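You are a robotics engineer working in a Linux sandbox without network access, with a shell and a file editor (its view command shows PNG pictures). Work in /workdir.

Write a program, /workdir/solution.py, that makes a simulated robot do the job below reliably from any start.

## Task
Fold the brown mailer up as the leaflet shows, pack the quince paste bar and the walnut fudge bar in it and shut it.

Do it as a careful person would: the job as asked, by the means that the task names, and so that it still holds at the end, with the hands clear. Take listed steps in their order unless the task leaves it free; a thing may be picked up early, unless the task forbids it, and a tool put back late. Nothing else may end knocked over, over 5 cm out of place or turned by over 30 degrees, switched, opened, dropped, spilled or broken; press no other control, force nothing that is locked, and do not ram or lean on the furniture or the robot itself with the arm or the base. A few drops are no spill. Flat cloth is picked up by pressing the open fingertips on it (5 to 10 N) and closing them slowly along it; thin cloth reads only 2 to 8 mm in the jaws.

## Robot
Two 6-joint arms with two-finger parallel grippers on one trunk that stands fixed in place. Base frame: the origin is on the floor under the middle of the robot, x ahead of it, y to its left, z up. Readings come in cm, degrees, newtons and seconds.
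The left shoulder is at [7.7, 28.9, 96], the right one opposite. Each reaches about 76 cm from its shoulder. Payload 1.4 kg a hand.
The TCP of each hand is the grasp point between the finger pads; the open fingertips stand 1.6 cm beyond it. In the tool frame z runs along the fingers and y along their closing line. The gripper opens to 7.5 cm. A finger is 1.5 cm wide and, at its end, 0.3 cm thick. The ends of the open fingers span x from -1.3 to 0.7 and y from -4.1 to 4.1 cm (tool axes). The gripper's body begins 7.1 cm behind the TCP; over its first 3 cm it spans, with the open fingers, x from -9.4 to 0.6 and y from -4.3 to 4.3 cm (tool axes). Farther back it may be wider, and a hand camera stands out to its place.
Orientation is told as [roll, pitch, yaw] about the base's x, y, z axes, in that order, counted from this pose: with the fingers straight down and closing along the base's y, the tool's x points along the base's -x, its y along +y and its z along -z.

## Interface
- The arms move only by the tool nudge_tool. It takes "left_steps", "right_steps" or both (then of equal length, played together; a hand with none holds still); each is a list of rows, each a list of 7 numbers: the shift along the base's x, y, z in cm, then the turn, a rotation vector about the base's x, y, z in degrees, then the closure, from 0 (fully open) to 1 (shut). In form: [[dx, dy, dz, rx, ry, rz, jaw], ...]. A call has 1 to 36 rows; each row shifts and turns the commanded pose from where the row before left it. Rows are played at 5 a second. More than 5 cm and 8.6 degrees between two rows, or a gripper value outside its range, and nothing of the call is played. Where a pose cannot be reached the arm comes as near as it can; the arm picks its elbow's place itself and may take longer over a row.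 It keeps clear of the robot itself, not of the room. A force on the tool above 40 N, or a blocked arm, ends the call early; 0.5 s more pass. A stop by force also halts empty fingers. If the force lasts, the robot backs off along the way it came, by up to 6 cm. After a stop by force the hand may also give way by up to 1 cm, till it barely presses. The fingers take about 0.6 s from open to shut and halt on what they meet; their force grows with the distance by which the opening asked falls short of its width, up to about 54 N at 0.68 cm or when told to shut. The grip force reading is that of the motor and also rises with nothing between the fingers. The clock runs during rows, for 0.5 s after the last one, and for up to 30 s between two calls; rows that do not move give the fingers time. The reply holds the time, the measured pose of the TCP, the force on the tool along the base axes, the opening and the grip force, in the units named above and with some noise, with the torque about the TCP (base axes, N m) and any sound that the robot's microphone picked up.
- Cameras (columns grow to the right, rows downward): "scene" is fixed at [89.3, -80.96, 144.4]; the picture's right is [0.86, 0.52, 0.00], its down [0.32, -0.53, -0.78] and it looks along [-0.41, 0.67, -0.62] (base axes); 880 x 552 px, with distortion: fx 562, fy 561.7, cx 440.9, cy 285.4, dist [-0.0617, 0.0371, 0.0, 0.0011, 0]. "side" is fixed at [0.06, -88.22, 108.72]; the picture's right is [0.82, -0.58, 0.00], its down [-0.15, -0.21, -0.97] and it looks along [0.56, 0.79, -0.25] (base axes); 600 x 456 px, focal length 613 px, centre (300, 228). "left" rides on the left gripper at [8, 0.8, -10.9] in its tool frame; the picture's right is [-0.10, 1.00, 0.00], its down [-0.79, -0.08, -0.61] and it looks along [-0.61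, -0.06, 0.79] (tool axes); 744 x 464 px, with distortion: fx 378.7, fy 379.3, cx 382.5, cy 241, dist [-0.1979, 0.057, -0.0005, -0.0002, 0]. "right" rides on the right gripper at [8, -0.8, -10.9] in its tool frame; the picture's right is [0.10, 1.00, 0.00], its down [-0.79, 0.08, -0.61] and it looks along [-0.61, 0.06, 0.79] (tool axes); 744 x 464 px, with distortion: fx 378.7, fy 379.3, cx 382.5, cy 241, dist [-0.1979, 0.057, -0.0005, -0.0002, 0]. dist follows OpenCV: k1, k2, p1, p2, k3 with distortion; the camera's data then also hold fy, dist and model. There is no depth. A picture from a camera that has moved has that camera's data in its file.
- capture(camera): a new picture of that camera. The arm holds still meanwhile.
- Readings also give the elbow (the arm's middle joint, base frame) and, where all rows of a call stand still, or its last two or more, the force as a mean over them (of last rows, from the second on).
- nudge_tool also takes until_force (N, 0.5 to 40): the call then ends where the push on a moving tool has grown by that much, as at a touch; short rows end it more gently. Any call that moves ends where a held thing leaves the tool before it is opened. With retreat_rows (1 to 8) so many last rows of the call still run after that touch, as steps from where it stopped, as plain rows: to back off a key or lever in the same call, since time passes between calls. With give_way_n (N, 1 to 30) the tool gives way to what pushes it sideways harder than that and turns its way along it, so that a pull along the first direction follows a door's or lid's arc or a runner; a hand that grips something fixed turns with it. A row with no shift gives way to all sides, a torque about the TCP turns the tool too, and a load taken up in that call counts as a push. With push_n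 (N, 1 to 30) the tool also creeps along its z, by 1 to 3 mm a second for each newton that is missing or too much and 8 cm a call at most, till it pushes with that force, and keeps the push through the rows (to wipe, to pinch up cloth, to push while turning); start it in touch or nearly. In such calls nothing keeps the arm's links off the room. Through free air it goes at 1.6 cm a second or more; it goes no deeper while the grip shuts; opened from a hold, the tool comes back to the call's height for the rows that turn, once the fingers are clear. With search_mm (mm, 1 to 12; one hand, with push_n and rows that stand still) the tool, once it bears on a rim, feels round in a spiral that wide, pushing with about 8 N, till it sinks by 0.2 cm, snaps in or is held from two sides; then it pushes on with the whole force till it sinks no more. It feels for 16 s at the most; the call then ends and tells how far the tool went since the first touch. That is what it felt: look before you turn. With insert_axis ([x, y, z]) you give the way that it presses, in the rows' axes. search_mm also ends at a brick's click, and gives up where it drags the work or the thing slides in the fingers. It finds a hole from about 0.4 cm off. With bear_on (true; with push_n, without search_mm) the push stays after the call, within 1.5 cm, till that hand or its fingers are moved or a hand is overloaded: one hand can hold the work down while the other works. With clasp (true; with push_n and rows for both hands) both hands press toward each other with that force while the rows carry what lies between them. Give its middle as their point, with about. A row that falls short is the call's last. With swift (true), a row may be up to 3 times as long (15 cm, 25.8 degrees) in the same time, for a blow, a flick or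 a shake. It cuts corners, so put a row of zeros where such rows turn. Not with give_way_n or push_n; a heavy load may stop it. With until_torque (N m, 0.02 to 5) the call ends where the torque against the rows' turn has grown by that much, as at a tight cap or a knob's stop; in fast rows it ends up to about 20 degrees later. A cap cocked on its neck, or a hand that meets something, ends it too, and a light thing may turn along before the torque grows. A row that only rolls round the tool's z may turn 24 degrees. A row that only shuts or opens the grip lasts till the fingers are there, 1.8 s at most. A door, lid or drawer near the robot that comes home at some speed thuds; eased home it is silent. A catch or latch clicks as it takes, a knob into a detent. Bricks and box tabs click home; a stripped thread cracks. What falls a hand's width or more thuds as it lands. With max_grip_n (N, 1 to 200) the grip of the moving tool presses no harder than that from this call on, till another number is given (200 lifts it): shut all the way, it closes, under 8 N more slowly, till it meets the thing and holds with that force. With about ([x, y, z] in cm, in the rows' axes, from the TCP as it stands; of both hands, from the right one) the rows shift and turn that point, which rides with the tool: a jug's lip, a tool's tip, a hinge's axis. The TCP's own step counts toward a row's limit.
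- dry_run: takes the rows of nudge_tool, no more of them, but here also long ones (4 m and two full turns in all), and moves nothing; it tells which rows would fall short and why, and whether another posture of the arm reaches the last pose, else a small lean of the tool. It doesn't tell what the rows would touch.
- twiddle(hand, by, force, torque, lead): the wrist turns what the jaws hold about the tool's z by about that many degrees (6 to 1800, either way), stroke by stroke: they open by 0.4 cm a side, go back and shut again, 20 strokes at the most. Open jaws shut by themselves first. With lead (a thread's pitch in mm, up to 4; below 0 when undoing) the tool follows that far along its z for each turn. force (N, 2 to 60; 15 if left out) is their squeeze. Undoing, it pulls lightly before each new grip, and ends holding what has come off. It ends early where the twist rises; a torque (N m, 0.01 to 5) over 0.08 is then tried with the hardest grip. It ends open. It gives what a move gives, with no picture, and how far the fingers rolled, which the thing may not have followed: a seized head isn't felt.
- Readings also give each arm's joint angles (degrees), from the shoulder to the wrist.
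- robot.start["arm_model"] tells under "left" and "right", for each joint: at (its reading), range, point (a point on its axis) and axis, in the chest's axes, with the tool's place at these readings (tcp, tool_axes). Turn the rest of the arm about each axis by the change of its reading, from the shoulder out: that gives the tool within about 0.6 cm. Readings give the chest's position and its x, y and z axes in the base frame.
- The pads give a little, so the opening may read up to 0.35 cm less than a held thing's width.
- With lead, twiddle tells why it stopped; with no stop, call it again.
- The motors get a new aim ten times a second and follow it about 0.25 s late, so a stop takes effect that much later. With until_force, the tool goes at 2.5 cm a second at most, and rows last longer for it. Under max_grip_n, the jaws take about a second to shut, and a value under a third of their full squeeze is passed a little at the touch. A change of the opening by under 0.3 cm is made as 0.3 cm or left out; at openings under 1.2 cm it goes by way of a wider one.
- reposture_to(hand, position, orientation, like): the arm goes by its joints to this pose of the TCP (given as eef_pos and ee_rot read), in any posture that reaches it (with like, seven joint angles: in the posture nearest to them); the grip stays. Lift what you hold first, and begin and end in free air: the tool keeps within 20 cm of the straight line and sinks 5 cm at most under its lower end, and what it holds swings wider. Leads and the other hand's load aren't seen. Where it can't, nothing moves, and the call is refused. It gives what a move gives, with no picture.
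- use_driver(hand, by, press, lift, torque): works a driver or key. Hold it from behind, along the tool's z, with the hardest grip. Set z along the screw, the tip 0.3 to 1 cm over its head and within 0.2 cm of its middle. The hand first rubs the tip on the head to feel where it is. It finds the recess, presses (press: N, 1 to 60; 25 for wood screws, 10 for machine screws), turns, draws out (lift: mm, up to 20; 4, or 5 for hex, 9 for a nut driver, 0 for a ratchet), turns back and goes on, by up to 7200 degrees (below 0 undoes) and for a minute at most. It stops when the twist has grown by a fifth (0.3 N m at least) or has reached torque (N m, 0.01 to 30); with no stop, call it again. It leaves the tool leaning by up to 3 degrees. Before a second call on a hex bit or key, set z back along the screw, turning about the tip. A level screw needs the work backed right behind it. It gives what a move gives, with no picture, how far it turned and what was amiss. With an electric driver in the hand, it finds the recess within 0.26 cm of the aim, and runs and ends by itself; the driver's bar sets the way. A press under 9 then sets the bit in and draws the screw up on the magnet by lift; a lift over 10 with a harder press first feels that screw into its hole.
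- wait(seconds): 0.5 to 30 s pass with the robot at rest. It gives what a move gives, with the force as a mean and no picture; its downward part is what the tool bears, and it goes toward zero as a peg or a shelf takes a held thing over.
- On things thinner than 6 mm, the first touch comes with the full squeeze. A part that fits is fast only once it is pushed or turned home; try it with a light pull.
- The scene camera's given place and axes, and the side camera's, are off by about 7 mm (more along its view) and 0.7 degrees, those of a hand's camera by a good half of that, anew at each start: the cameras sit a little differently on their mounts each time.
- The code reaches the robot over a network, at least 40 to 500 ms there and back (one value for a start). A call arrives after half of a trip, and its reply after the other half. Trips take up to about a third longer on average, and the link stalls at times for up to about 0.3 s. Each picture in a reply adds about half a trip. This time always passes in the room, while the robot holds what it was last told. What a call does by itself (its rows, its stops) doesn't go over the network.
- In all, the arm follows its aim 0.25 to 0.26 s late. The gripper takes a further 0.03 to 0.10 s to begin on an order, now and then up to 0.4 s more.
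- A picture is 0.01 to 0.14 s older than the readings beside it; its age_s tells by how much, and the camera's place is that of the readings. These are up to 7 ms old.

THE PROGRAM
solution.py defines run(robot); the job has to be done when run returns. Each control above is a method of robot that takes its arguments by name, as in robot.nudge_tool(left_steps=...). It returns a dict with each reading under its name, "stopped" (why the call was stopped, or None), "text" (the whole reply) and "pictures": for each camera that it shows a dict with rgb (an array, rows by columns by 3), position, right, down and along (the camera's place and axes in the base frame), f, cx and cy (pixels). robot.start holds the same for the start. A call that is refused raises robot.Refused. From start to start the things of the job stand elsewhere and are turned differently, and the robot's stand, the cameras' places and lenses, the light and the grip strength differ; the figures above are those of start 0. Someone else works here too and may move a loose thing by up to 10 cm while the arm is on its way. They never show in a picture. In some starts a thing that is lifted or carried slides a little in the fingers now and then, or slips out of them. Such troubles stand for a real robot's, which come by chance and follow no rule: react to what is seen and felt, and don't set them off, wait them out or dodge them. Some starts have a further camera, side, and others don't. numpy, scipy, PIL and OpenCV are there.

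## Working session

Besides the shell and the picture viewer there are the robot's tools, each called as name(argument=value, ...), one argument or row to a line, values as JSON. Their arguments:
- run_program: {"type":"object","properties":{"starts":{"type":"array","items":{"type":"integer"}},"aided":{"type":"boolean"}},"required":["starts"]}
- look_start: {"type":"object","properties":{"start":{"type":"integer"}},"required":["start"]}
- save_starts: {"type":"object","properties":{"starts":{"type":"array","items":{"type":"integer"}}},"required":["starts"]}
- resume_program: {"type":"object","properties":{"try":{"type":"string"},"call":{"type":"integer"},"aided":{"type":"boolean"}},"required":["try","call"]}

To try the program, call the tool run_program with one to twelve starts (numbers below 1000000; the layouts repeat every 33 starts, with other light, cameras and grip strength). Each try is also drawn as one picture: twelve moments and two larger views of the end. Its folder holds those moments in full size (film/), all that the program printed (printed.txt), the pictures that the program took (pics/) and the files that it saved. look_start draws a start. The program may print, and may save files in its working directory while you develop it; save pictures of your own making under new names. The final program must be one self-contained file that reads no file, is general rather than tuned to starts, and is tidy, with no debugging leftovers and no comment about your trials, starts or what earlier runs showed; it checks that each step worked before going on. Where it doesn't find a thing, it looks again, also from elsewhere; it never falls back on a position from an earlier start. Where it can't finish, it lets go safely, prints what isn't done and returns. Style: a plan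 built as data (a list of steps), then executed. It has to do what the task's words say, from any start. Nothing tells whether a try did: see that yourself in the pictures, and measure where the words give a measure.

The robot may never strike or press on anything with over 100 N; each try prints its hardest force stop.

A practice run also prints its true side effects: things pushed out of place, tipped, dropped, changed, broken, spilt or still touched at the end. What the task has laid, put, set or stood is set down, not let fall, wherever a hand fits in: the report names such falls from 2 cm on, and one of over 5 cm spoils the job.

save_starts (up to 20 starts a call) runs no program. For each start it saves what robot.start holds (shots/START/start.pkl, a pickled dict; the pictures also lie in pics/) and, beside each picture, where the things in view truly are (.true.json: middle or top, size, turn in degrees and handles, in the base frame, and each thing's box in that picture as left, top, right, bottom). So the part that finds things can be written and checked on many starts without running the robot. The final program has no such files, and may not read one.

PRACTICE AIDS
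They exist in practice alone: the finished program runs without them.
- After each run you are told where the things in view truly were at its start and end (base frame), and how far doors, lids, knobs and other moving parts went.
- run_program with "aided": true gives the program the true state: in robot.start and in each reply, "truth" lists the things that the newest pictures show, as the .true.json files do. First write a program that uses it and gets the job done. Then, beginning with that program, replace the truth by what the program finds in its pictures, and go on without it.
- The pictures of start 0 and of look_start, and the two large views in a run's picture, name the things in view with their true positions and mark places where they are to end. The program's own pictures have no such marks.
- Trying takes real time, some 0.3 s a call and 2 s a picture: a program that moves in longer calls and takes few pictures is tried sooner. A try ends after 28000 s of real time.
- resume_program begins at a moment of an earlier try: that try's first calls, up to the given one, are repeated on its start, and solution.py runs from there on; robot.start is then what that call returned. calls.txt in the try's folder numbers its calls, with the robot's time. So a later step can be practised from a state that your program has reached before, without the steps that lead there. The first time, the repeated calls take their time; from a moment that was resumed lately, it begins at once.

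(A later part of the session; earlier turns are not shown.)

```bash
cd /workdir; sed -n 301,480p src/60_skills.py; cat src/65_bars.py
```

```text
        push = pressing(body, name, {name: now}, point, in_box(hand, 30, back, -72))
        return push.moved(0, push.force - UP * np.linalg.norm(push.force) * 0.6 * (now > 80))

    first = aim(body.belief.angle(name) - 25, 4.4, 2.2).moved(0)
    outside = first.moved(body.way(SIDE[hand] * 6, 0, 0))
    body.move({hand: [outside.moved(8 * UP), outside, first]}, pace=2)
    path = [(10, 4.4, 2.2), (40, 4.3, 2.4), (70, 4, 2.8), (95, 3.7, 2.6), (115, 3.7, 2.1), (132, 3.7, 1.7)]
    body.trace({hand: [aim(*step) for step in path + [(angle, 3.7, 1.3)] * 3]}, rest=1)
    body.move({hand: [aim(115, 3.7, 1.5).moved(0, -UP), aim(90, 3.7, 1.5).moved(0), aim(65, 3.7, 1.5).moved(0)]}, pace=1)
    body.move({hand: body.arms[hand].aim.moved(body.way(SIDE[hand] * 6, 0, 4))})
    body.belief.guess(name, 85, 10)


def fold_ears(body, hand):
    body.travel({hand: Aim(body.at(SIDE[hand] * 20, 0, 13), in_box(hand, 30, 5, -72), 1)})
    hold_floor(body, OTHER[hand])
    for wall in ("front", "back"):
        if body.belief.angle(f"{hand} {wall} ear") < EAR_FOLDED:
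            fold_ear(body, hand, wall)
            body.belief.guess(f"{wall} wall", min(body.belief.angle(f"{wall} wall"), 81), 4)
    leave_floor(body, OTHER[hand])


def flap(hand, rise, curl):
    """The crease angles of a side flap whose outer wall has risen and whose inner wall has curled so far."""
    return {f"{hand} outer wall": rise, f"{hand} wall top": curl / 2, f"{hand} inner wall": curl / 2}


def astride(body, hand, lean, back=25):
    """A tool whose jaws close across a side wall, leaning outward and toward the robot."""
    front = body.way(0, -1, 0)
    return turn(np.cross(UP, body.way(SIDE[hand], 0, 0)) * lean) @ leaning(back, front, front)


def roll_aims(body, hand, path):
    """Aims for the inner fingertip on a side flap. Where no opening is given, the outer one backs the outer wall."""
    name, out, aims = f"{hand} inner wall", body.way(SIDE[hand], 0, 0), []
    for rise, curl, reach, lean, opening in path:
        tool = astride(body, hand, lean, np.interp(lean, (30, 55), (25, 12)))
        push = pressing(body, name, flap(hand, rise, curl), spot(name, reach, 0, 0.2) - (0, 1, 0), tool)
        if opening is None:
            opening = (9.55 - abs(body.local(push.point)[0])) / cos(lean)
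            push.force = push.force * UP - 2 * out
        aims.append(replace(push, jaw=1 - opening / FULL_OPENING, at=pad(tool, -out, opening)))
    return aims


def straighten_walls(body, hand):
    """Nudge the front and the back wall upright: leaning, they hold their ears too high for a side flap to roll over."""
    out, back = body.way(SIDE[hand], 0, 0), body.way(0, 1, 0)
    touch = Aim(body.at(SIDE[hand] * 7.5, -6.2, 3.2), in_box(hand, 30, 20, -72), 1)
    body.travel({hand: touch.moved(-3.5 * back + 8 * UP)})
    body.move({hand: [touch.moved(-3.5 * back), touch.moved(0, 2 * back)]}, pace=1.5, rest=6)
    body.move({hand: [touch.moved(-1.5 * back), touch.moved(-3 * back + 11 * UP)]}, pace=1.5)
    touch = Aim(body.at(SIDE[hand] * 7.8, 6.5, 2.8), astride(body, hand, 50, 0), 1)
    way_in = [touch.moved(11 * out + 4 * back + 7 * UP), touch.moved(8 * out + 4.5 * back), touch.moved(4.5 * back)]
    body.travel({hand: touch.moved(10 * out - 8 * back + 12 * UP)})
    body.move({hand: way_in}, pace=2.5)
    body.move({hand: touch.moved(0, -2 * back)}, pace=1, rest=6)
    body.move({hand: [touch.moved(1.5 * back), touch.moved(8 * out + 2 * back), touch.moved(12 * out + 8 * UP)]})
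    for name in ("front wall", "back wall"):
        body.belief.guess(name, 86, 4)


def hold_floor(body, hand):
    tool = in_box(hand, 10, 24)
    body.travel({hand: Aim(body.at(SIDE[hand] * 4, -5, 13), tool, 1)})
    hold_down(body, hand, body.at(SIDE[hand] * 2, -0.3, BOARD), tool)


def leave_floor(body, hand):
    ease_off(body, {hand: -12 * in_box(hand, 10, 24)[:, 2]})
    body.move({hand: body.arms[hand].aim.moved(body.way(SIDE[hand] * 14, 0, 0))}, pace=3)


def roll_flap(body, hand):
    """Roll a side flap up, over the ears and down into the box.

    The fingertip pushes close to the narrow top at first, so that both of its creases bend.
    """
    out = body.way(SIDE[hand], 0, 0)
    outer, top, inner = map(body.belief.angle, flap(hand, 0, 0))
    if outer < 25:
        low = Aim(body.at(SIDE[hand] * 21.5, -1, 0.4), astride(body, hand, 55, 12), 1)
        body.travel({hand: low.moved(4 * out + 6 * UP)})
        body.move({hand: [low.moved(3 * out + 2 * UP), low.moved(2 * out), low.moved(-0.8 * out)]}, pace=1.5)
        path = [(10, 28, 4.4, 55, 0), (30, 40, 4.4, 55, 0), (50, 48, 3.8, 45, 3), (70, 54, 3, 35, 6)]
    else:
        path = [(outer - 10, top + inner - 10, 3, 35, 6.6), (max(outer, 70), max(top + inner, 54), 2.6, 33, 6.6)]
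        body.travel({hand: roll_aims(body, hand, path)[0].moved(4 * UP + 2 * out)})
    path += [step for step in ((86, 62, 2.1, 30, 6.6), (90, 85, 1.9, 24, 5), (90, 105, 1.9, 16, None))
             if step[1] > top + inner]
    for name, angle, spread in zip(flap(hand, 0, 0), (70, 60, 80), (20, 3, 40)):
        body.belief.guess(name, angle, spread)
    body.trace({hand: roll_aims(body, hand, path + [(90, 120, 2.2, 8, None)])})
    leave_floor(body, OTHER[hand])
    body.trace({hand: roll_aims(body, hand, [(90, *step, 0, None) for step in ((135, 3), (149, 4), (156, 5.2))])})


def across_wall(body, hand, height, opening, push=0):
    """The aim at which the outer finger lies against a side wall and the other is inside the box."""
    middle = min(9, 9.6 - opening / 2)
    return Aim(body.at(SIDE[hand] * middle, -1, height), astride(body, hand, 0), 1 - opening / FULL_OPENING, -push * UP)


def close_wall(body, hand):
    """Squeeze a rolled flap low down, till its tabs have slid over the floor to their slots."""
    arm, out = body.arms[hand], body.way(SIDE[hand], 0, 0)
    body.move({hand: across_wall(body, hand, 1.3, arm.opening + 0.2)})
    body.move({hand: across_wall(body, hand, 1.3, 0.6)}, pace=0.4, rest=4, max_grip_n=200)
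    if arm.opening > 1:
        body.set_jaws(hand, 0.1)
    if not 0.7 < arm.opening < 1.25:
        raise Trouble(f"the {hand} side wall does not close")
    body.belief.state[Belief.PLACE] += out * (out @ (arm.tip() - arm.aim.point))
    for name, angle in zip(flap(hand, 0, 0), (89.6, 75, 104)):
        body.belief.guess(name, angle, 3)


def stroke_wall(body, hand):
    """Stroke a doubled wall down till its tabs click. The grip is sought at which the pads just slide."""
    arm, opening = body.arms[hand], 0.8
    for _ in range(5):
        body.set_jaws(hand, 1.7)
        if body.heard("click"):
            break
        body.move({hand: across_wall(body, hand, 2.9, 1.7)}, rest=1)
        body.set_jaws(hand, opening)
        for push in (14, 18, 22, 25):
            body.move({hand: across_wall(body, hand, 2.9, opening, push)}, rest=3)
            slid = arm.tip()[2] < TABLE + 1.7
            if slid or body.heard("click"):
                break
        body.move({hand: replace(arm.aim, point=arm.tip()).moved(0)})
        opening += -0.04 if slid else 0.03
    body.move({hand: replace(across_wall(body, hand, 2.5, 0), jaw=0.3)}, rest=2)
    body.move({hand: withdrawn(arm.aim, 10)})


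def press_wall(body, hand):
    """Lay the fingers' sloping edges on a double wall and press its tabs home."""
    out = body.way(SIDE[hand], 0, 0)
    top = Aim(body.at(SIDE[hand] * 8.8, -0.6, 6.4), leaning(38, out, -out), 0.45, at=FIN)
    body.travel({hand: top.moved(3 * UP + out)})
    body.move({hand: [top.moved(0.5 * UP), top.moved(0, -18 * UP)]}, pace=1, rest=8)
    body.move({hand: [top, top.moved(5 * UP + 4 * out)]})


def fold_side(body, hand):
    """Fold a side flap over its ears into a double wall."""
    belief, creases = body.belief, list(flap(hand, 0, 0))

    def doubled():
        outer, top, inner = map(belief.angle, creases)
        return outer > 82 and top + inner > 160

    body.sounds.clear()
    if doubled():
        body.travel({hand: across_wall(body, hand, 11, 4.4).moved(body.way(SIDE[hand] * 0.8, -4, 0))})
        body.move({hand: across_wall(body, hand, 1.3, 4.4).moved(body.way(SIDE[hand] * 0.8, 0, 0))})
    else:
        hold_floor(body, OTHER[hand])
        if f"{OTHER[hand]} lock" not in body.done:
            straighten_walls(body, hand)
        if belief.angle(creases[0]) < 25:
            pry_open(body, hand, creases[1:], vec(SIDE[hand] * 22, 0, 0.1), 8, 42)
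        roll_flap(body, hand)
    close_wall(body, hand)
    stroke_wall(body, hand)
    if not body.heard("click"):
        stand_back(body)
    if doubled():
        press_wall(body, hand)
    belief.loosen(1, 4)
    if body.heard("click"):
        body.done.add(f"{hand} lock")
        for name in (*creases, f"{hand} front ear", f"{hand} back ear"):
            belief.fix(name, 89.5)
        for name in ("front wall", "back wall"):
            belief.guess(name, 87, 2.5)


# ---------------------------------------------------------------- handling the bars

BAR_GRIP = 5
TABLE_GRID = np.moveaxis(np.mgrid[18:76:0.2, -66:60:0.2, TABLE:TABLE + 1][..., 0], 0, -1)
WORK_WIDTH = 37         # the folding needs the table clear this far to either side


@dataclass(frozen=True)
class Bar:
    """A kind of bar: its wrapper's colour, its size, and the height at which it is to lie in the box."""
    name: str
    colour: str
    size: tuple
    shelf: float

    def sightings(self, picture, height, area):
        """The patches of its colour that have its size: for each how poor the view is, and the place (x, y, yaw)."""
        plane = TABLE_GRID + UP * (height + 0.62 * self.size[2])
        coloured = area & (sample(picture.likeness(self.colour), picture.project(plane)) > 0.5)
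        count, patches = cv2.connectedComponents(cv2.dilate(coloured.astype(np.uint8), np.ones((13, 13), np.uint8)))
        for patch in range(1, count):
            points = plane[coloured & (patches == patch)]
            middle, sides, yaw = cv2.minAreaRect(points[:, :2].astype(np.float32))
            yaw += 90 * (sides[1] > sides[0])
            sight = turn(-UP * yaw) @ (picture.place[:3, 3] - (*middle, points[0, 2]))
            expected = self.size[:2] + self.size[2] * abs(sight[:2] / sight[2])
            if (abs(np.sort(sides)[::-1] - expected) < (1.8, 1.2)).all() and len(points) > 350:
                place = vec(*middle, yaw)
                cut = sample(picture.hidden, picture.project(self.rim(place) + points[0] * UP), 1).any()
                yield np.linalg.norm(sight) + 100 * cut, place

    def find(self, pictures, height=0.0, area=True):
        """Its place as the best view shows it, or None."""
        found = [sighting for picture in pictures for sighting in self.sightings(picture, height, area)]
        return min(found, key=lambda sighting: sighting[0])[1] if found else None

    def rim(self, place):
        corners = block(np.linspace(-0.5, 0.5, 7), (-0.5, 0.5), [0]) * self.size
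        return carry(pose(level(place), turn(UP * place)), corners)


QUINCE = Bar("quince paste bar", "red", (13.0, 4.6, 1.9), BOARD)
FUDGE = Bar("walnut fudge bar", "yellow", (12.5, 4.4, 1.7), BOARD + QUINCE.size[2])


def find_bar(body, bar):
    """Look for a bar on the table in the last pictures, and then from other places."""
    body.bars[bar] = bar.find(body.pictures)
    for y, side in ((36, 170), (20, 150), (46, 185)):
        if body.bars[bar] is None:
            body.travel({hand: viewpoint(vec(50, -s * y, TABLE), bearing(-s * side), 44, 50) for hand, s in SIDE.items()},
                        rest=1)
            pictures = [body.picture(camera) for camera in ("scene",) + HANDS]
            body.bars[bar] = bar.find(pictures)
    if body.bars[bar] is None:
        raise Trouble(f"the {bar.name} is not to be seen")
    return body.bars[bar]


def bar_grips(body, hand, place, leans=(20, 30)):
    """The ways to hold a bar across its middle that a hand reaches; the tool leans toward one end of it."""
    middle, end = vec(*place[:2], TABLE + 0.55), bearing(place[2])
    end = end * np.sign(end @ homeward(body, hand, middle))
    grips = [Aim(middle, leaning(lean, side * end, side * end), 0) for lean in leans for side in (1, -1)]
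    return [grip for grip in grips if body.reaches({hand: [over_bar(grip), grip]}, margin=5)]


def over_bar(grip):
    """The aim from which the hand's camera sees the whole of a bar that it is about to take."""
    return grip.moved(9 * UP + 6 * unit(level(grip.axes[:, 0])))


def rake(body, hand, place):
    """Hook both fingertips behind a bar that lies out of reach and draw it nearer."""
    middle = vec(*place[:2], TABLE + 0.6)
    home, across = homeward(body, hand, middle), bearing(place[2] + 90)
    way = unit(home + 0.5 * across * np.sign(across @ home))
    beyond = -(4.2 + 6 * abs(bearing(place[2]) @ way)) * way
    hook = Aim(middle, leaning(48, way, way), 0.3)
    body.travel({hand: hook.moved(7 * UP + 4 * way)})
    body.move({hand: [hook.moved(beyond + 3 * UP), hook.moved(beyond)]}, pace=1.5)
    body.move({hand: hook.moved(9 * way, 1.5 * way)}, pace=1)
    ease_off(body, {hand: 7 * UP - 2 * way})


def apart(first, second):
    """How far two places of a bar are from each other, its turn included."""
    return np.linalg.norm([*(first - second)[:2], wrap(2 * (first - second)[2]) / 20])


def take_bar(body, bar, leans):
    """Go to a bar, looking twice more on the way, grip it lightly and lift it just off the table. Gives the hand."""
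    place = find_bar(body, bar)
    hand = hand_toward(place)
    if not bar_grips(body, hand, place, leans):
        rake(body, hand, place)
        raise Trouble(f"the {bar.name} had to be drawn nearer first")
    for _ in range(4):
        grips = bar_grips(body, hand, place, leans)
        if not grips:
            break
        body.travel({hand: over_bar(grips[0])}, rest=1)
        aimed, place = place, bar.find([body.picture(hand)])
        if place is None:
            break
        if apart(place, aimed) < 2.5:
            tool = turn(UP * wrap(2 * (place - aimed)[2]) / 2) @ grips[0].axes
            grip = Aim(vec(*place[:2], grips[0].point[2]), tool, 0)
            body.move({hand: grip.moved(3.5 * UP)}, rest=1)
            last = bar.find([body.picture(hand)])
            if last is not None and apart(last, place) < 1.2:
                body.move({hand: grip}, pace=1.2)
                body.move({hand: replace(grip, jaw=1)}, rest=9, max_grip_n=BAR_GRIP)
                body.move({hand: replace(grip.moved(1.6 * UP), jaw=1)}, pace=1)
                body.bars[bar] = None
                still_held(body, hand, bar)
                return hand
    raise Trouble(f"the {bar.name} has been moved")


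def still_held(body, hand, bar):
    if abs(body.arms[hand].opening - bar.size[1]) > 0.6:
        raise Trouble(f"the {bar.name} is not in the jaws")


def set_bar_down(body, hand, bar, aim):
    """Lower a held bar till it rests, open the jaws a little and draw them out."""
    still_held(body, hand, bar)
    body.move({hand: [aim.moved(1.3 * UP), aim.moved(-0.2 * UP)]}, pace=1.2, rest=1)
    free = replace(aim, jaw=1 - (bar.size[1] + 0.9) / FULL_OPENING)
    body.move({hand: free}, rest=3)
    body.move({hand: [free.moved(2.5 * UP), free.moved(9 * UP)]}, pace=1.5)


def room_around(body, bar, place):
    """How far a bar at this place lies from the blank's way to where it is folded, and from the room for folding."""
    rim = bar.rim(place)
    card = np.vstack([panel.rim[::3] for panel in PANELS.values()])
    swept = np.vstack([carry(pose(level(there), turn(UP * there)), card)
                       for there in np.linspace(body.belief.place, crosswise(body), 9)])
    return min(np.linalg.norm(rim[:, None] - swept, axis=2).min() - 1, abs(rim[:, 1]).min() - WORK_WIDTH)


def out_of_the_way(body, bar):
    place = body.bars.get(bar)
    return place is not None and room_around(body, bar, place) > -0.5 and bar_grips(body, hand_toward(place), place, [20])


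def clear_bar(body, bar):
    """Put a bar aside where it is clear of the folding, unless it lies so already."""
    find_bar(body, bar)
    if out_of_the_way(body, bar):
        return
    hand = take_bar(body, bar, (20, 30))
    held = body.arms[hand].aim
    spots = [vec(x, -SIDE[hand] * y, 0) for y in (42, 45, 48) for x in (43, 47)]
    spot = max(spots, key=lambda place: min(room_around(body, bar, place), 2))
    end = unit(level(held.axes[:, 0]))
    aside = Aim(vec(*spot[:2], TABLE + 0.55), turn(UP * wrap(180 - np.degrees(np.arctan2(end[1], end[0])))) @ held.axes, 1)
    body.travel({hand: aside.moved(1.3 * UP)}, pace=2)
    set_bar_down(body, hand, bar, aside)
    body.bars[bar] = spot


def seen_in_box(body, bar, hand):
    """Look down into the box for a bar."""
    body.travel({hand: viewpoint(body.at(0, -3, 2), body.way(SIDE[hand] * 0.95, -0.3, 0), 28, 62)}, rest=1)
    floor = (abs(body.local(TABLE_GRID)[..., :2]) < (8.4, 4.6)).all(-1)
    if bar.find([body.picture(hand)], bar.shelf, floor) is not None:
        body.done.add(bar)
    return bar in body.done


def pack_bar(body, bar):
    """Lay a bar lengthwise in the middle of the box, on whatever lies there already."""
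    if body.bars[bar] is None:
        if seen_in_box(body, bar, "left"):
            return
        stand_back(body)
    hand = take_bar(body, bar, [20])

    def holding(u, v, z):
        out = body.way(SIDE[hand], 0, 0)
        return Aim(body.at(SIDE[hand] * u, v, z), turn(body.way(11, 0, 0)) @ leaning(20, out, out), 1)

    body.travel({hand: holding(22, -3, 2.5), OTHER[hand]: watching(body, OTHER[hand], *VIEWS[0])}, pace=2)
    body.look(OTHER[hand])
    still_held(body, hand, bar)
    body.move({hand: [holding(20, -1.5, 8.5), holding(0, -1.5, 8.5)]}, pace=2)
    still_held(body, hand, bar)
    body.move({hand: holding(0, -0.6, 6)}, pace=1)
    set_bar_down(body, hand, bar, holding(0, -0.2, bar.shelf + 0.55))
    body.move({hand: body.arms[hand].aim.moved(body.way(SIDE[hand] * 3, -2, 4))})
    seen_in_box(body, bar, hand)
```

```bash
cd /workdir; cat src/70_lid.py src/80_plan.py; cat dev/h.py
```

```text
# ---------------------------------------------------------------- shutting the lid

def slanting(out, up, lean):
    """A tool that lies in a panel's plane and leans outward from `up`, its camera on the outer side."""
    along, across = -sin(lean) * out - cos(lean) * up, cos(lean) * out - sin(lean) * up
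    return np.stack([across, np.cross(along, across), along], 1)


def tuck_grip(body, hand, tuck, lid, press=0.0, jaw=1):
    """The aim at which a hand pinches the tuck flap and presses down through the lid, so that the box stays put."""
    place = body.panel("tuck flap", {"tuck flap": max(tuck, 8 - lid), "lid": lid})
    tool = slanting(place[:3, 0] * SIDE[hand], place[:3, 1], 38)
    return Aim(carry(place, spot("tuck flap", 1.6, 0)), tool, jaw, -press * UP)


def pinch_tuck(body, hand):
    angles = body.belief.angle("tuck flap"), body.belief.angle("lid")
    first = tuck_grip(body, hand, *angles, jaw=0.4)
    body.travel({hand: withdrawn(first, 6).moved(body.way(SIDE[hand] * 10, 0, 0))})
    body.move({hand: [withdrawn(first, 6), first]}, pace=1.5)
    body.move({hand: tuck_grip(body, hand, *angles)}, rest=4, max_grip_n=20)


def release_tuck(body, hand, tuck, lid):
    body.move({hand: [tuck_grip(body, hand, tuck, lid), tuck_grip(body, hand, tuck, lid, jaw=0.6)]}, pace=0.5, rest=2)
    clear = withdrawn(body.arms[hand].aim, 7)
    body.move({hand: [clear, clear.moved(body.way(SIDE[hand] * 16, 0, 0))]})
    body.belief.guess("tuck flap", tuck, 8)
    body.belief.guess("lid", lid, 8)


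def fold_wing(body, hand):
    """Sweep a wing forward and squeeze it against the lid, so far that it springs back to square."""
    name, holder, place = f"{hand} wing", OTHER[hand], body.panel("lid", {"lid": 0})
    tool = slanting(place[:3, 0] * SIDE[hand], place[:3, 1], 60) @ turn(180 * UP)

    def fork(now, share, opening=None):
        point, opening = vec(SIDE[hand] * 12.3, 18.4, -0.2), opening or 2.3 + 4.1 * sin(np.clip(now, -20, 90))
        push = pressing(body, name, {name: now, "lid": 0}, point, tool)
        return replace(push, jaw=1 - opening / FULL_OPENING, at=pad(tool, place[:3, 2], opening), force=push.force * share)

    pinch_tuck(body, holder)
    body.move({holder: tuck_grip(body, holder, 0, 0, 8)}, pace=0.5)
    start = min(body.belief.angle(name) - 25, 60)
    first = fork(start, 0)
    body.travel({hand: withdrawn(first, 6)})
    body.move({hand: first})
    sweep = [fork(now, 0.6) for now in np.linspace(start + 35, 128, 6)]
    body.trace({hand: sweep + [fork(138, 0.5, 3.8), fork(150, 0.3, 2.3)]}, rest=1)
    body.wait(5)
    body.move({hand: [fork(130, 0.2, 4.5), fork(100, 0), fork(70, 0)]}, pace=0.8)
    body.move({hand: body.arms[hand].aim.moved(body.way(SIDE[hand] * 12, 0, 3))})
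    release_tuck(body, holder, 0, 0)
    body.belief.guess(name, 90, 8)


def crease_tuck(body, hand="right", angle=95):
    """Bend the tuck flap forward, and then the lid, till its wings are in the box."""
    pinch_tuck(body, hand)
    now = body.belief.angle("tuck flap")
    body.move({hand: [tuck_grip(body, hand, *step, 7) for step in np.linspace((now, -3), (angle, -15), 8)]}, pace=0.5, rest=12)
    body.move({hand: [tuck_grip(body, hand, 75, -8, 4), tuck_grip(body, hand, 52, 0, 4)]}, pace=0.5)
    body.trace({hand: [tuck_grip(body, hand, *step, 3) for step in ((48, 12), (45, 22), (42, 29), (38, 35))]}, rest=2)
    body.wait(3)
    body.move({hand: tuck_grip(body, hand, 43, 26)}, pace=0.5)
    release_tuck(body, hand, 48, 16)


def back_box(body, hand):
    """Set a finger against the middle of the back wall, nudging the box a little to be sure of the touch."""
    out, back = body.way(SIDE[hand], 0, 0), body.way(0, 1, 0)
    tool = turn(UP * 11 * SIDE[hand]) @ turn(body.way(-8, 0, 0)) @ leaning(45, out, -out)
    touch = Aim(body.at(-SIDE[hand] * 1.5, 6.3, 4.6), tool, 1)
    body.travel({hand: touch.moved(14 * out + 2.5 * back + 5 * UP)})
    body.move({hand: [touch.moved(2 * out + 2.5 * back + 3 * UP), touch.moved(2 * back)]})
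    body.move({hand: touch}, pace=0.4, rest=2)


def tuck_in(body, hand="right", opening=3.7):
    """With one finger on the tuck flap and one on the lid, steer the flap inside the front wall and shut the lid."""
    back_box(body, OTHER[hand])
    body.look(shift=1, yaw=4)
    out, backer = body.way(SIDE[hand], 0, 0), body.arms[OTHER[hand]]
    backing = replace(backer.aim, point=backer.tip())

    def tool_for(lid):
        return turn(body.way(max(lid - 34, 12), 0, 0)) @ leaning(18, out, out)

    def fork(now, lid):
        push = pressing(body, "tuck flap", {"tuck flap": now, "lid": lid}, spot("tuck flap", 3.3, 0, 0.35), tool_for(lid))
        return replace(push, jaw=1 - opening / FULL_OPENING, at=pad(push.axes, body.way(0, -1, 0), opening),
                       force=push.force * np.interp(now, (55, 105), (0, 1)))

    def cap(lid, push, opening=6.5):
        place, tool = body.panel("lid", {"lid": lid}), tool_for(min(lid, 70))
        return Aim(carry(place, spot("lid", 8.2, 0, 0.35)), tool, 1 - opening / FULL_OPENING, push * place[:3, 2],
                   pad(tool, UP, opening))

    first = fork(body.belief.angle("tuck flap") - 15, body.belief.angle("lid"))
    body.travel({hand: withdrawn(first, 4)})
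    body.move({hand: first}, pace=1.5)
    path = [(54, 26), (59, 37), (67, 45), (80, 47), (95, 49), (107, 51), (112, 52), (112, 58), (111, 64), (109, 70), (109, 70)]
    forks = [fork(*step) for step in path]
    body.trace({hand: forks, backer.name: [backing.moved(0, -0.7 * level(aim.force)) for aim in forks]}, rest=1)
    body.move({hand: [cap(71, 2, opening), cap(72, 2)], backer.name: [backing, backing.moved(body.way(0, 1, 0))]}, pace=0.5)
    body.move({hand: [cap(80, 3), cap(90, 4), cap(92, 10)]}, pace=0.5, rest=25)
    ease_off(body, {hand: 8 * UP, backer.name: -8 * backing.axes[:, 2]})
    body.belief.guess("lid", 88, 10)
    body.belief.guess("tuck flap", 88, 10)
    body.belief.loosen(1, 4)


# ---------------------------------------------------------------- the plan

def folded(least, *creases):
    return lambda body: min(map(body.belief.angle, creases)) >= least


def noted(what):
    return lambda body: what in body.done


def placed(goal, leeway):
    return lambda body: (abs(gap_to(body, goal(body))) < leeway).all()


@dataclass
class Step:
    goal: str
    action: Callable
    check: Callable
    tries: int = 3


PLAN = [
    Step("find the mailer", survey, noted("survey"), 2),
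    *(Step(f"clear the {bar.name} out of the way", partial(clear_bar, bar=bar), partial(out_of_the_way, bar=bar), 5)
      for bar in (QUINCE, FUDGE)),
    Step("lay the blank crosswise", slide_blank, placed(crosswise, (1.8, 2.5, 7)), 7),
    Step("raise the front wall", raise_front_wall, folded(60, "front wall")),
    Step("raise the back wall", raise_back_wall, folded(58, "back wall")),
    Step("stand both walls upright", squeeze_walls, folded(78, "front wall", "back wall")),
    Step("turn the mailer to face the robot", turn_by_front_wall, placed(lambda body: FACING, (1.5, 2.5, 5)), 5),
    *(Step(f"fold the {hand} ears in", partial(fold_ears, hand=hand),
           folded(EAR_FOLDED, f"{hand} front ear", f"{hand} back ear")) for hand in HANDS),
    *(Step(f"fold and lock the {hand} side wall", partial(fold_side, hand=hand), noted(f"{hand} lock"))
      for hand in reversed(HANDS)),
    *(Step(f"pack the {bar.name}", partial(pack_bar, bar=bar), noted(bar), 4) for bar in (QUINCE, FUDGE)),
    *(Step(f"fold the {hand} wing", partial(fold_wing, hand=hand), folded(82, f"{hand} wing")) for hand in HANDS),
    Step("fold the tuck flap", crease_tuck, folded(38, "tuck flap")),
    Step("shut the lid", tuck_in, folded(85, "lid")),
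]


def let_go(body):
    """Take the push off both hands, set down what they carry, open their jaws and draw them out."""
    for hand, arm in body.arms.items():
        free = Aim(arm.tip(), arm.true_pose()[:3, :3], arm.jaw)
        with suppress(Trouble, body.robot.Refused):
            body.move({hand: free}, rest=2)
            if arm.jaw == 1 and arm.opening > 3:
                body.move({hand: free.moved((TABLE + 0.3 - free.point[2]) * UP)}, pace=0.5, until_force=6)
    for hand, arm in body.arms.items():
        free = Aim(arm.tip(), arm.true_pose()[:3, :3], 0.8 if arm.opening < 0.5 else 0)
        with suppress(Trouble, body.robot.Refused):
            body.move({hand: free}, rest=3)
            body.move({hand: withdrawn(free, 10)})


def carry_out(body, step):
    """Try a step, and stand back and look after each try, till its check holds."""
    for _ in range(step.tries):
        if step.check(body):
            break
        try:
            step.action(body)
        except (Trouble, body.robot.Refused) as trouble:
            print(f"{step.goal}: {trouble}")
            let_go(body)
        stand_back(body)
    return step.check(body)


def run(robot):
    body = Body(robot)
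    for number, step in enumerate(PLAN):
        try:
            if carry_out(body, step):
                continue
        except (Trouble, robot.Refused) as trouble:
            print(f"{step.goal}: {trouble}")
            let_go(body)
        print("Not done:", "; ".join(step.goal for step in PLAN[number:]))
        return
    print("The mailer is folded, packed and shut.")

import pickle, base64, zlib, time, traceback
np.set_printoptions(precision=1, suppress=True, linewidth=200)
SHORT={'brown mailer ':'','left ':'L','right ':'R','front ':'f','back ':'b','inner wall':'in','outer wall':'out','wall top':'top','lid wing':'wing','tuck flap':'tuck'}
def short(k):
    for a,b in SHORT.items(): k=k.replace(a,b)
    return k
BARS={b.name:b for b in (QUINCE,FUDGE)}
LOGF=open('log.txt','w')
def log(*a): print(*a,file=LOGF,flush=True)
_print=print
def print(*a,**k):
    _print(*a,**k)
    if 'file' not in k: _print(*a,file=LOGF,flush=True)
def arm_data(a): return {q:(dict(vars(w)) if q=='aim' else w) for q,w in vars(a).items()}
class Spy:
    """wraps the robot: keeps truth and call count; the program itself never sees the truth"""
    def __init__(s,robot):
        s.robot=robot; s.start=robot.start; s.Refused=robot.Refused; s.T={}; s.n=0; s.r=robot.start; s.take(robot.start)
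        s.snaps={}; s.pics=[]; s.last={}; s.tag=''; s.npic=0; s.fits=[]
    def take(s,r):
        s.seen=[]
        for t in r.get('truth') or []:
            o=s.T.get(t['name']); s.T[t['name']]=t; s.seen.append(t['name'])
            if o and t['name'] in BARS and np.linalg.norm(np.subtract(o['centre'],t['centre']))>.4: log('   ',t['name'],np.round(t['centre'],1),'y%.0f t%.0f'%(t['yaw'],t.get('tilt',0)))
        if 'time' in r and 'left_eef_pos' in r: s.r=r
    def __getattr__(s,name):
        def f(**kw):
            r=getattr(s.robot,name)(**kw); s.n+=1; s.take(r)
            extra={k:v for k,v in r.items() if not k.startswith(('left_','right_','chest','left joints','right joints')) and k not in('stopped','text','time','truth','pictures','stops so far','taken')}
            if extra or r.get('stopped'): log('  EXTRA',s.n,name,extra,r.get('stopped'))
            return r
        return f
    def angle(s,c): return s.T.get('brown mailer '+c.replace('wing','lid wing'),{'now':np.nan})['now']
    def place(s):
        m=s.T.get('brown mailer',{'centre':[0,0,0],'yaw':0}); return np.r_[m['centre'][:2],m['yaw']]
    def M(s):
        m=s.T.get('brown mailer')
        return 'M(%.1f,%.1f,%.1f y%.0f t%.0f)'%(*m['centre'],m['yaw'],m['tilt']) if m else ''
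    def changed(s):
        o=[]
        for c in CREASES:
            v=s.angle(c)
            if abs(v-s.last.get(c,0))>=1.5: o.append('%s=%.0f'%(short(c),v)); s.last[c]=v
        m=s.T.get('brown mailer')
        if m:
            p=np.r_[m['centre'],m['yaw']/5,m['tilt']/5]
            if abs(p-s.last.get('M',0)).max()>.25: o.append(s.M()); s.last['M']=p
        return ' '.join(o)
    def errors(s,B,lim=3):
        e=B.place-s.place(); e[2]=wrap(e[2])
        return 'err(%.1f %.1f %.1f) '%tuple(e)+' '.join('%s=%.0f/%.0f'%(short(c),B.angle(c),s.angle(c)) for c in CREASES if abs(B.angle(c)-s.angle(c))>lim)
    def mark(s,b,tag):
        d={k:v for k,v in vars(b).items() if k not in('robot','arms','belief','pictures','bars','done') and not callable(v)}
        d['arms']={h:arm_data(a) for h,a in b.arms.items()}
        d['belief']={k:v for k,v in vars(b.belief).items() if k!='arms'}
        d['bars']={k.name:v for k,v in b.bars.items()}; d['done']={getattr(k,'name',k) for k in b.done}
        s.tag=tag; s.snaps[tag]=(s.n,tag,pickle.dumps(d)); pickle.dump(s.snaps,open('snaps.pkl','wb'))
def restore(b,blob):
    d=pickle.loads(blob)
    for h,a in d.pop('arms').items():
        a['aim']=Aim(**a['aim']); vars(b.arms[h]).update(a)
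    bd=d.pop('belief'); vars(b.belief).update(bd)
    if 'loose' not in bd and b.belief.jitter>1: b.belief.loose=[c for c in CREASES if 'top' not in c]
    b.bars={BARS[k]:v for k,v in d.pop('bars').items()}; b.done={BARS.get(k,k) for k in d.pop('done')}; vars(b).update(d)
S=None
def wrapped(cls,name):
    def deco(f):
        old=getattr(cls,name); setattr(cls,name,lambda *a,**k:f(old,*a,**k))
    return deco
WANT=[]
@wrapped(Body,'trace')
def _(old,b,routes,*a,**k):
    WANT[:]=[dict(zip(routes,x)) for x in zip(*routes.values())]
    try: return old(b,routes,*a,**k)
    finally: WANT.clear()
@wrapped(Body,'move')
def _(old,b,routes,*a,**k):
    try: return old(b,routes,*a,**k)
    finally:
        o=[]; W=WANT.pop(0) if WANT else None
        for h in routes:
            A=b.arms[h]; p=b.local(A.tip(A.aim.at)); e=p-b.local((W[h] if W else A.aim).point); F=turn(-UP*b.belief.place[2])@A.force
            o.append('%s(%.1f %.1f %.1f)'%(h[0],*p)+('e(%.1f %.1f %.1f)'%tuple(e) if np.linalg.norm(e)>.5 else '')+('F(%.0f %.0f %.0f)'%tuple(F) if np.linalg.norm(F)>5 else '')+('w%.2f g%.0f'%(A.opening,S.r[h+'_grasp_force']) if A.jaw>.85 and A.opening>.15 and S.r[h+'_grasp_force']>2 else ''))
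        who=[f.name for f in traceback.extract_stack() if f.name not in('_','<lambda>','move','trace','travel','against_holder')][-1]
        log(' ',S.n,who,' '.join(o),S.changed())
@wrapped(Body,'picture')
def _(old,b,camera):
    reply=b.robot.capture(camera=camera); shot=reply['pictures'][camera]; b.sounds.append(reply.get('heard',''))
    P=Picture(camera,shot,b.belief); P.number=len(S.pics)
    S.pics.append(dict(call=S.n,tag=S.tag,camera=camera,shot={k:v for k,v in shot.items() if k!='rgb'},arms={h:arm_data(a) for h,a in b.arms.items()},
                       state=b.belief.state.copy(),truth=dict(S.T),seen=list(S.seen)))
    return P
TALLY=[0,0]
@wrapped(Belief,'fit')
def _(old,B,pictures):
    r=old(B,pictures); TALLY[:]=r[2:]; return r
@wrapped(Belief,'learn')
def _(old,B,pictures,*a,**k):
    rec=dict(tag=S.tag,pics=[p.number for p in pictures],belief={k:(v.copy() if hasattr(v,'copy') else v) for k,v in vars(B).items() if k!='arms'},a=a,k=k)
    ok=old(B,pictures,*a,**k); rec['after']=B.state.copy(); S.fits.append(rec)
    seen,met=TALLY
    log(' look#%d'%(len(S.fits)-1),S.n,''.join(p.camera[0] for p in pictures),ok,'%d/%d'%(met,seen),S.errors(B),'|',S.changed())
    return ok
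@wrapped(Bar,'find')
def _(old,bar,pictures,*a,**k):
    place=old(bar,pictures,*a,**k); t=S.T.get(bar.name)
    e=None if place is None or not t else np.r_[place[:2]-t['centre'][:2],wrap(2*(place[2]-t['yaw']))/2]
    log(' bar',bar.name[:6],[p.number for p in pictures],place,'err',e)
    return place
def dump(): pickle.dump((S.pics,S.fits),open('looks.pkl','wb'))
def shadow(number,step):
    count=[0]
    def action(b):
        count[0]+=1; S.mark(b,'%d.%d'%(number,count[0])); dump()
        log('== %s %s call %d t%.0f'%(S.tag,step.goal,S.n,S.r['time']),S.M(),S.errors(b.belief))
        if STOP and number>=STOP[0]: raise KeyboardInterrupt
        return step.action(b)
    return replace(step,action=action)
STOP=[]
real_run=run
def boot(robot):
    global S
    S=Spy(robot); b=Body(S); first=0
    if 'SNAP' in globals():
        S.n,tag,blob=pickle.loads(zlib.decompress(base64.b64decode(SNAP))); restore(b,blob); first=int(tag.split('.')[0])
        b.pictures=[b.picture(c) for c in ('scene',)+HANDS]
    return b,first
def run(robot):
    global Body
    b,first=boot(robot); PLAN[:]=[shadow(i,st) for i,st in enumerate(PLAN)][first:]
    kind=Body; Body=lambda r:b; t0=time.process_time()
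    try: EXP(b) if 'EXP' in globals() else real_run(S)
    except KeyboardInterrupt: pass
    except Exception: print(traceback.format_exc()[-900:])
    finally: Body=kind; dump()
    print('END',S.tag,'call',S.n,'t%.0f'%S.r['time'],'cpu%.0f'%(time.process_time()-t0),'pics',len(S.pics),S.M(),S.errors(b.belief))
    print('tries',' '.join(k for k in S.snaps if not k.endswith('.1')))
def side_state(b,hand,t=''):
    o,tp,i=(S.angle(f'{hand} {n}') for n in ('outer wall','wall top','inner wall')); A=b.arms[hand]
    u=9.32+6.1*cos(o)+.68*cos(o+tp)+6.17*cos(o+tp+i); z=.15+6.1*sin(o)+.68*sin(o+tp)+6.17*sin(o+tp+i)
    print(t,'w%.2f g%.1f'%(A.opening,S.r[hand+'_grasp_force']),b.local(A.tip()),'Fz%.0f'%A.force[2],'%.1f %.1f %.1f tab %.2f %.2f'%(o,tp,i,u,z),
          'walls %.1f %.1f ears %.1f %.1f'%tuple(S.angle(n) for n in ('front wall','back wall',hand+' front ear',hand+' back ear')),S.M()[-14:],''.join(b.sounds))
```

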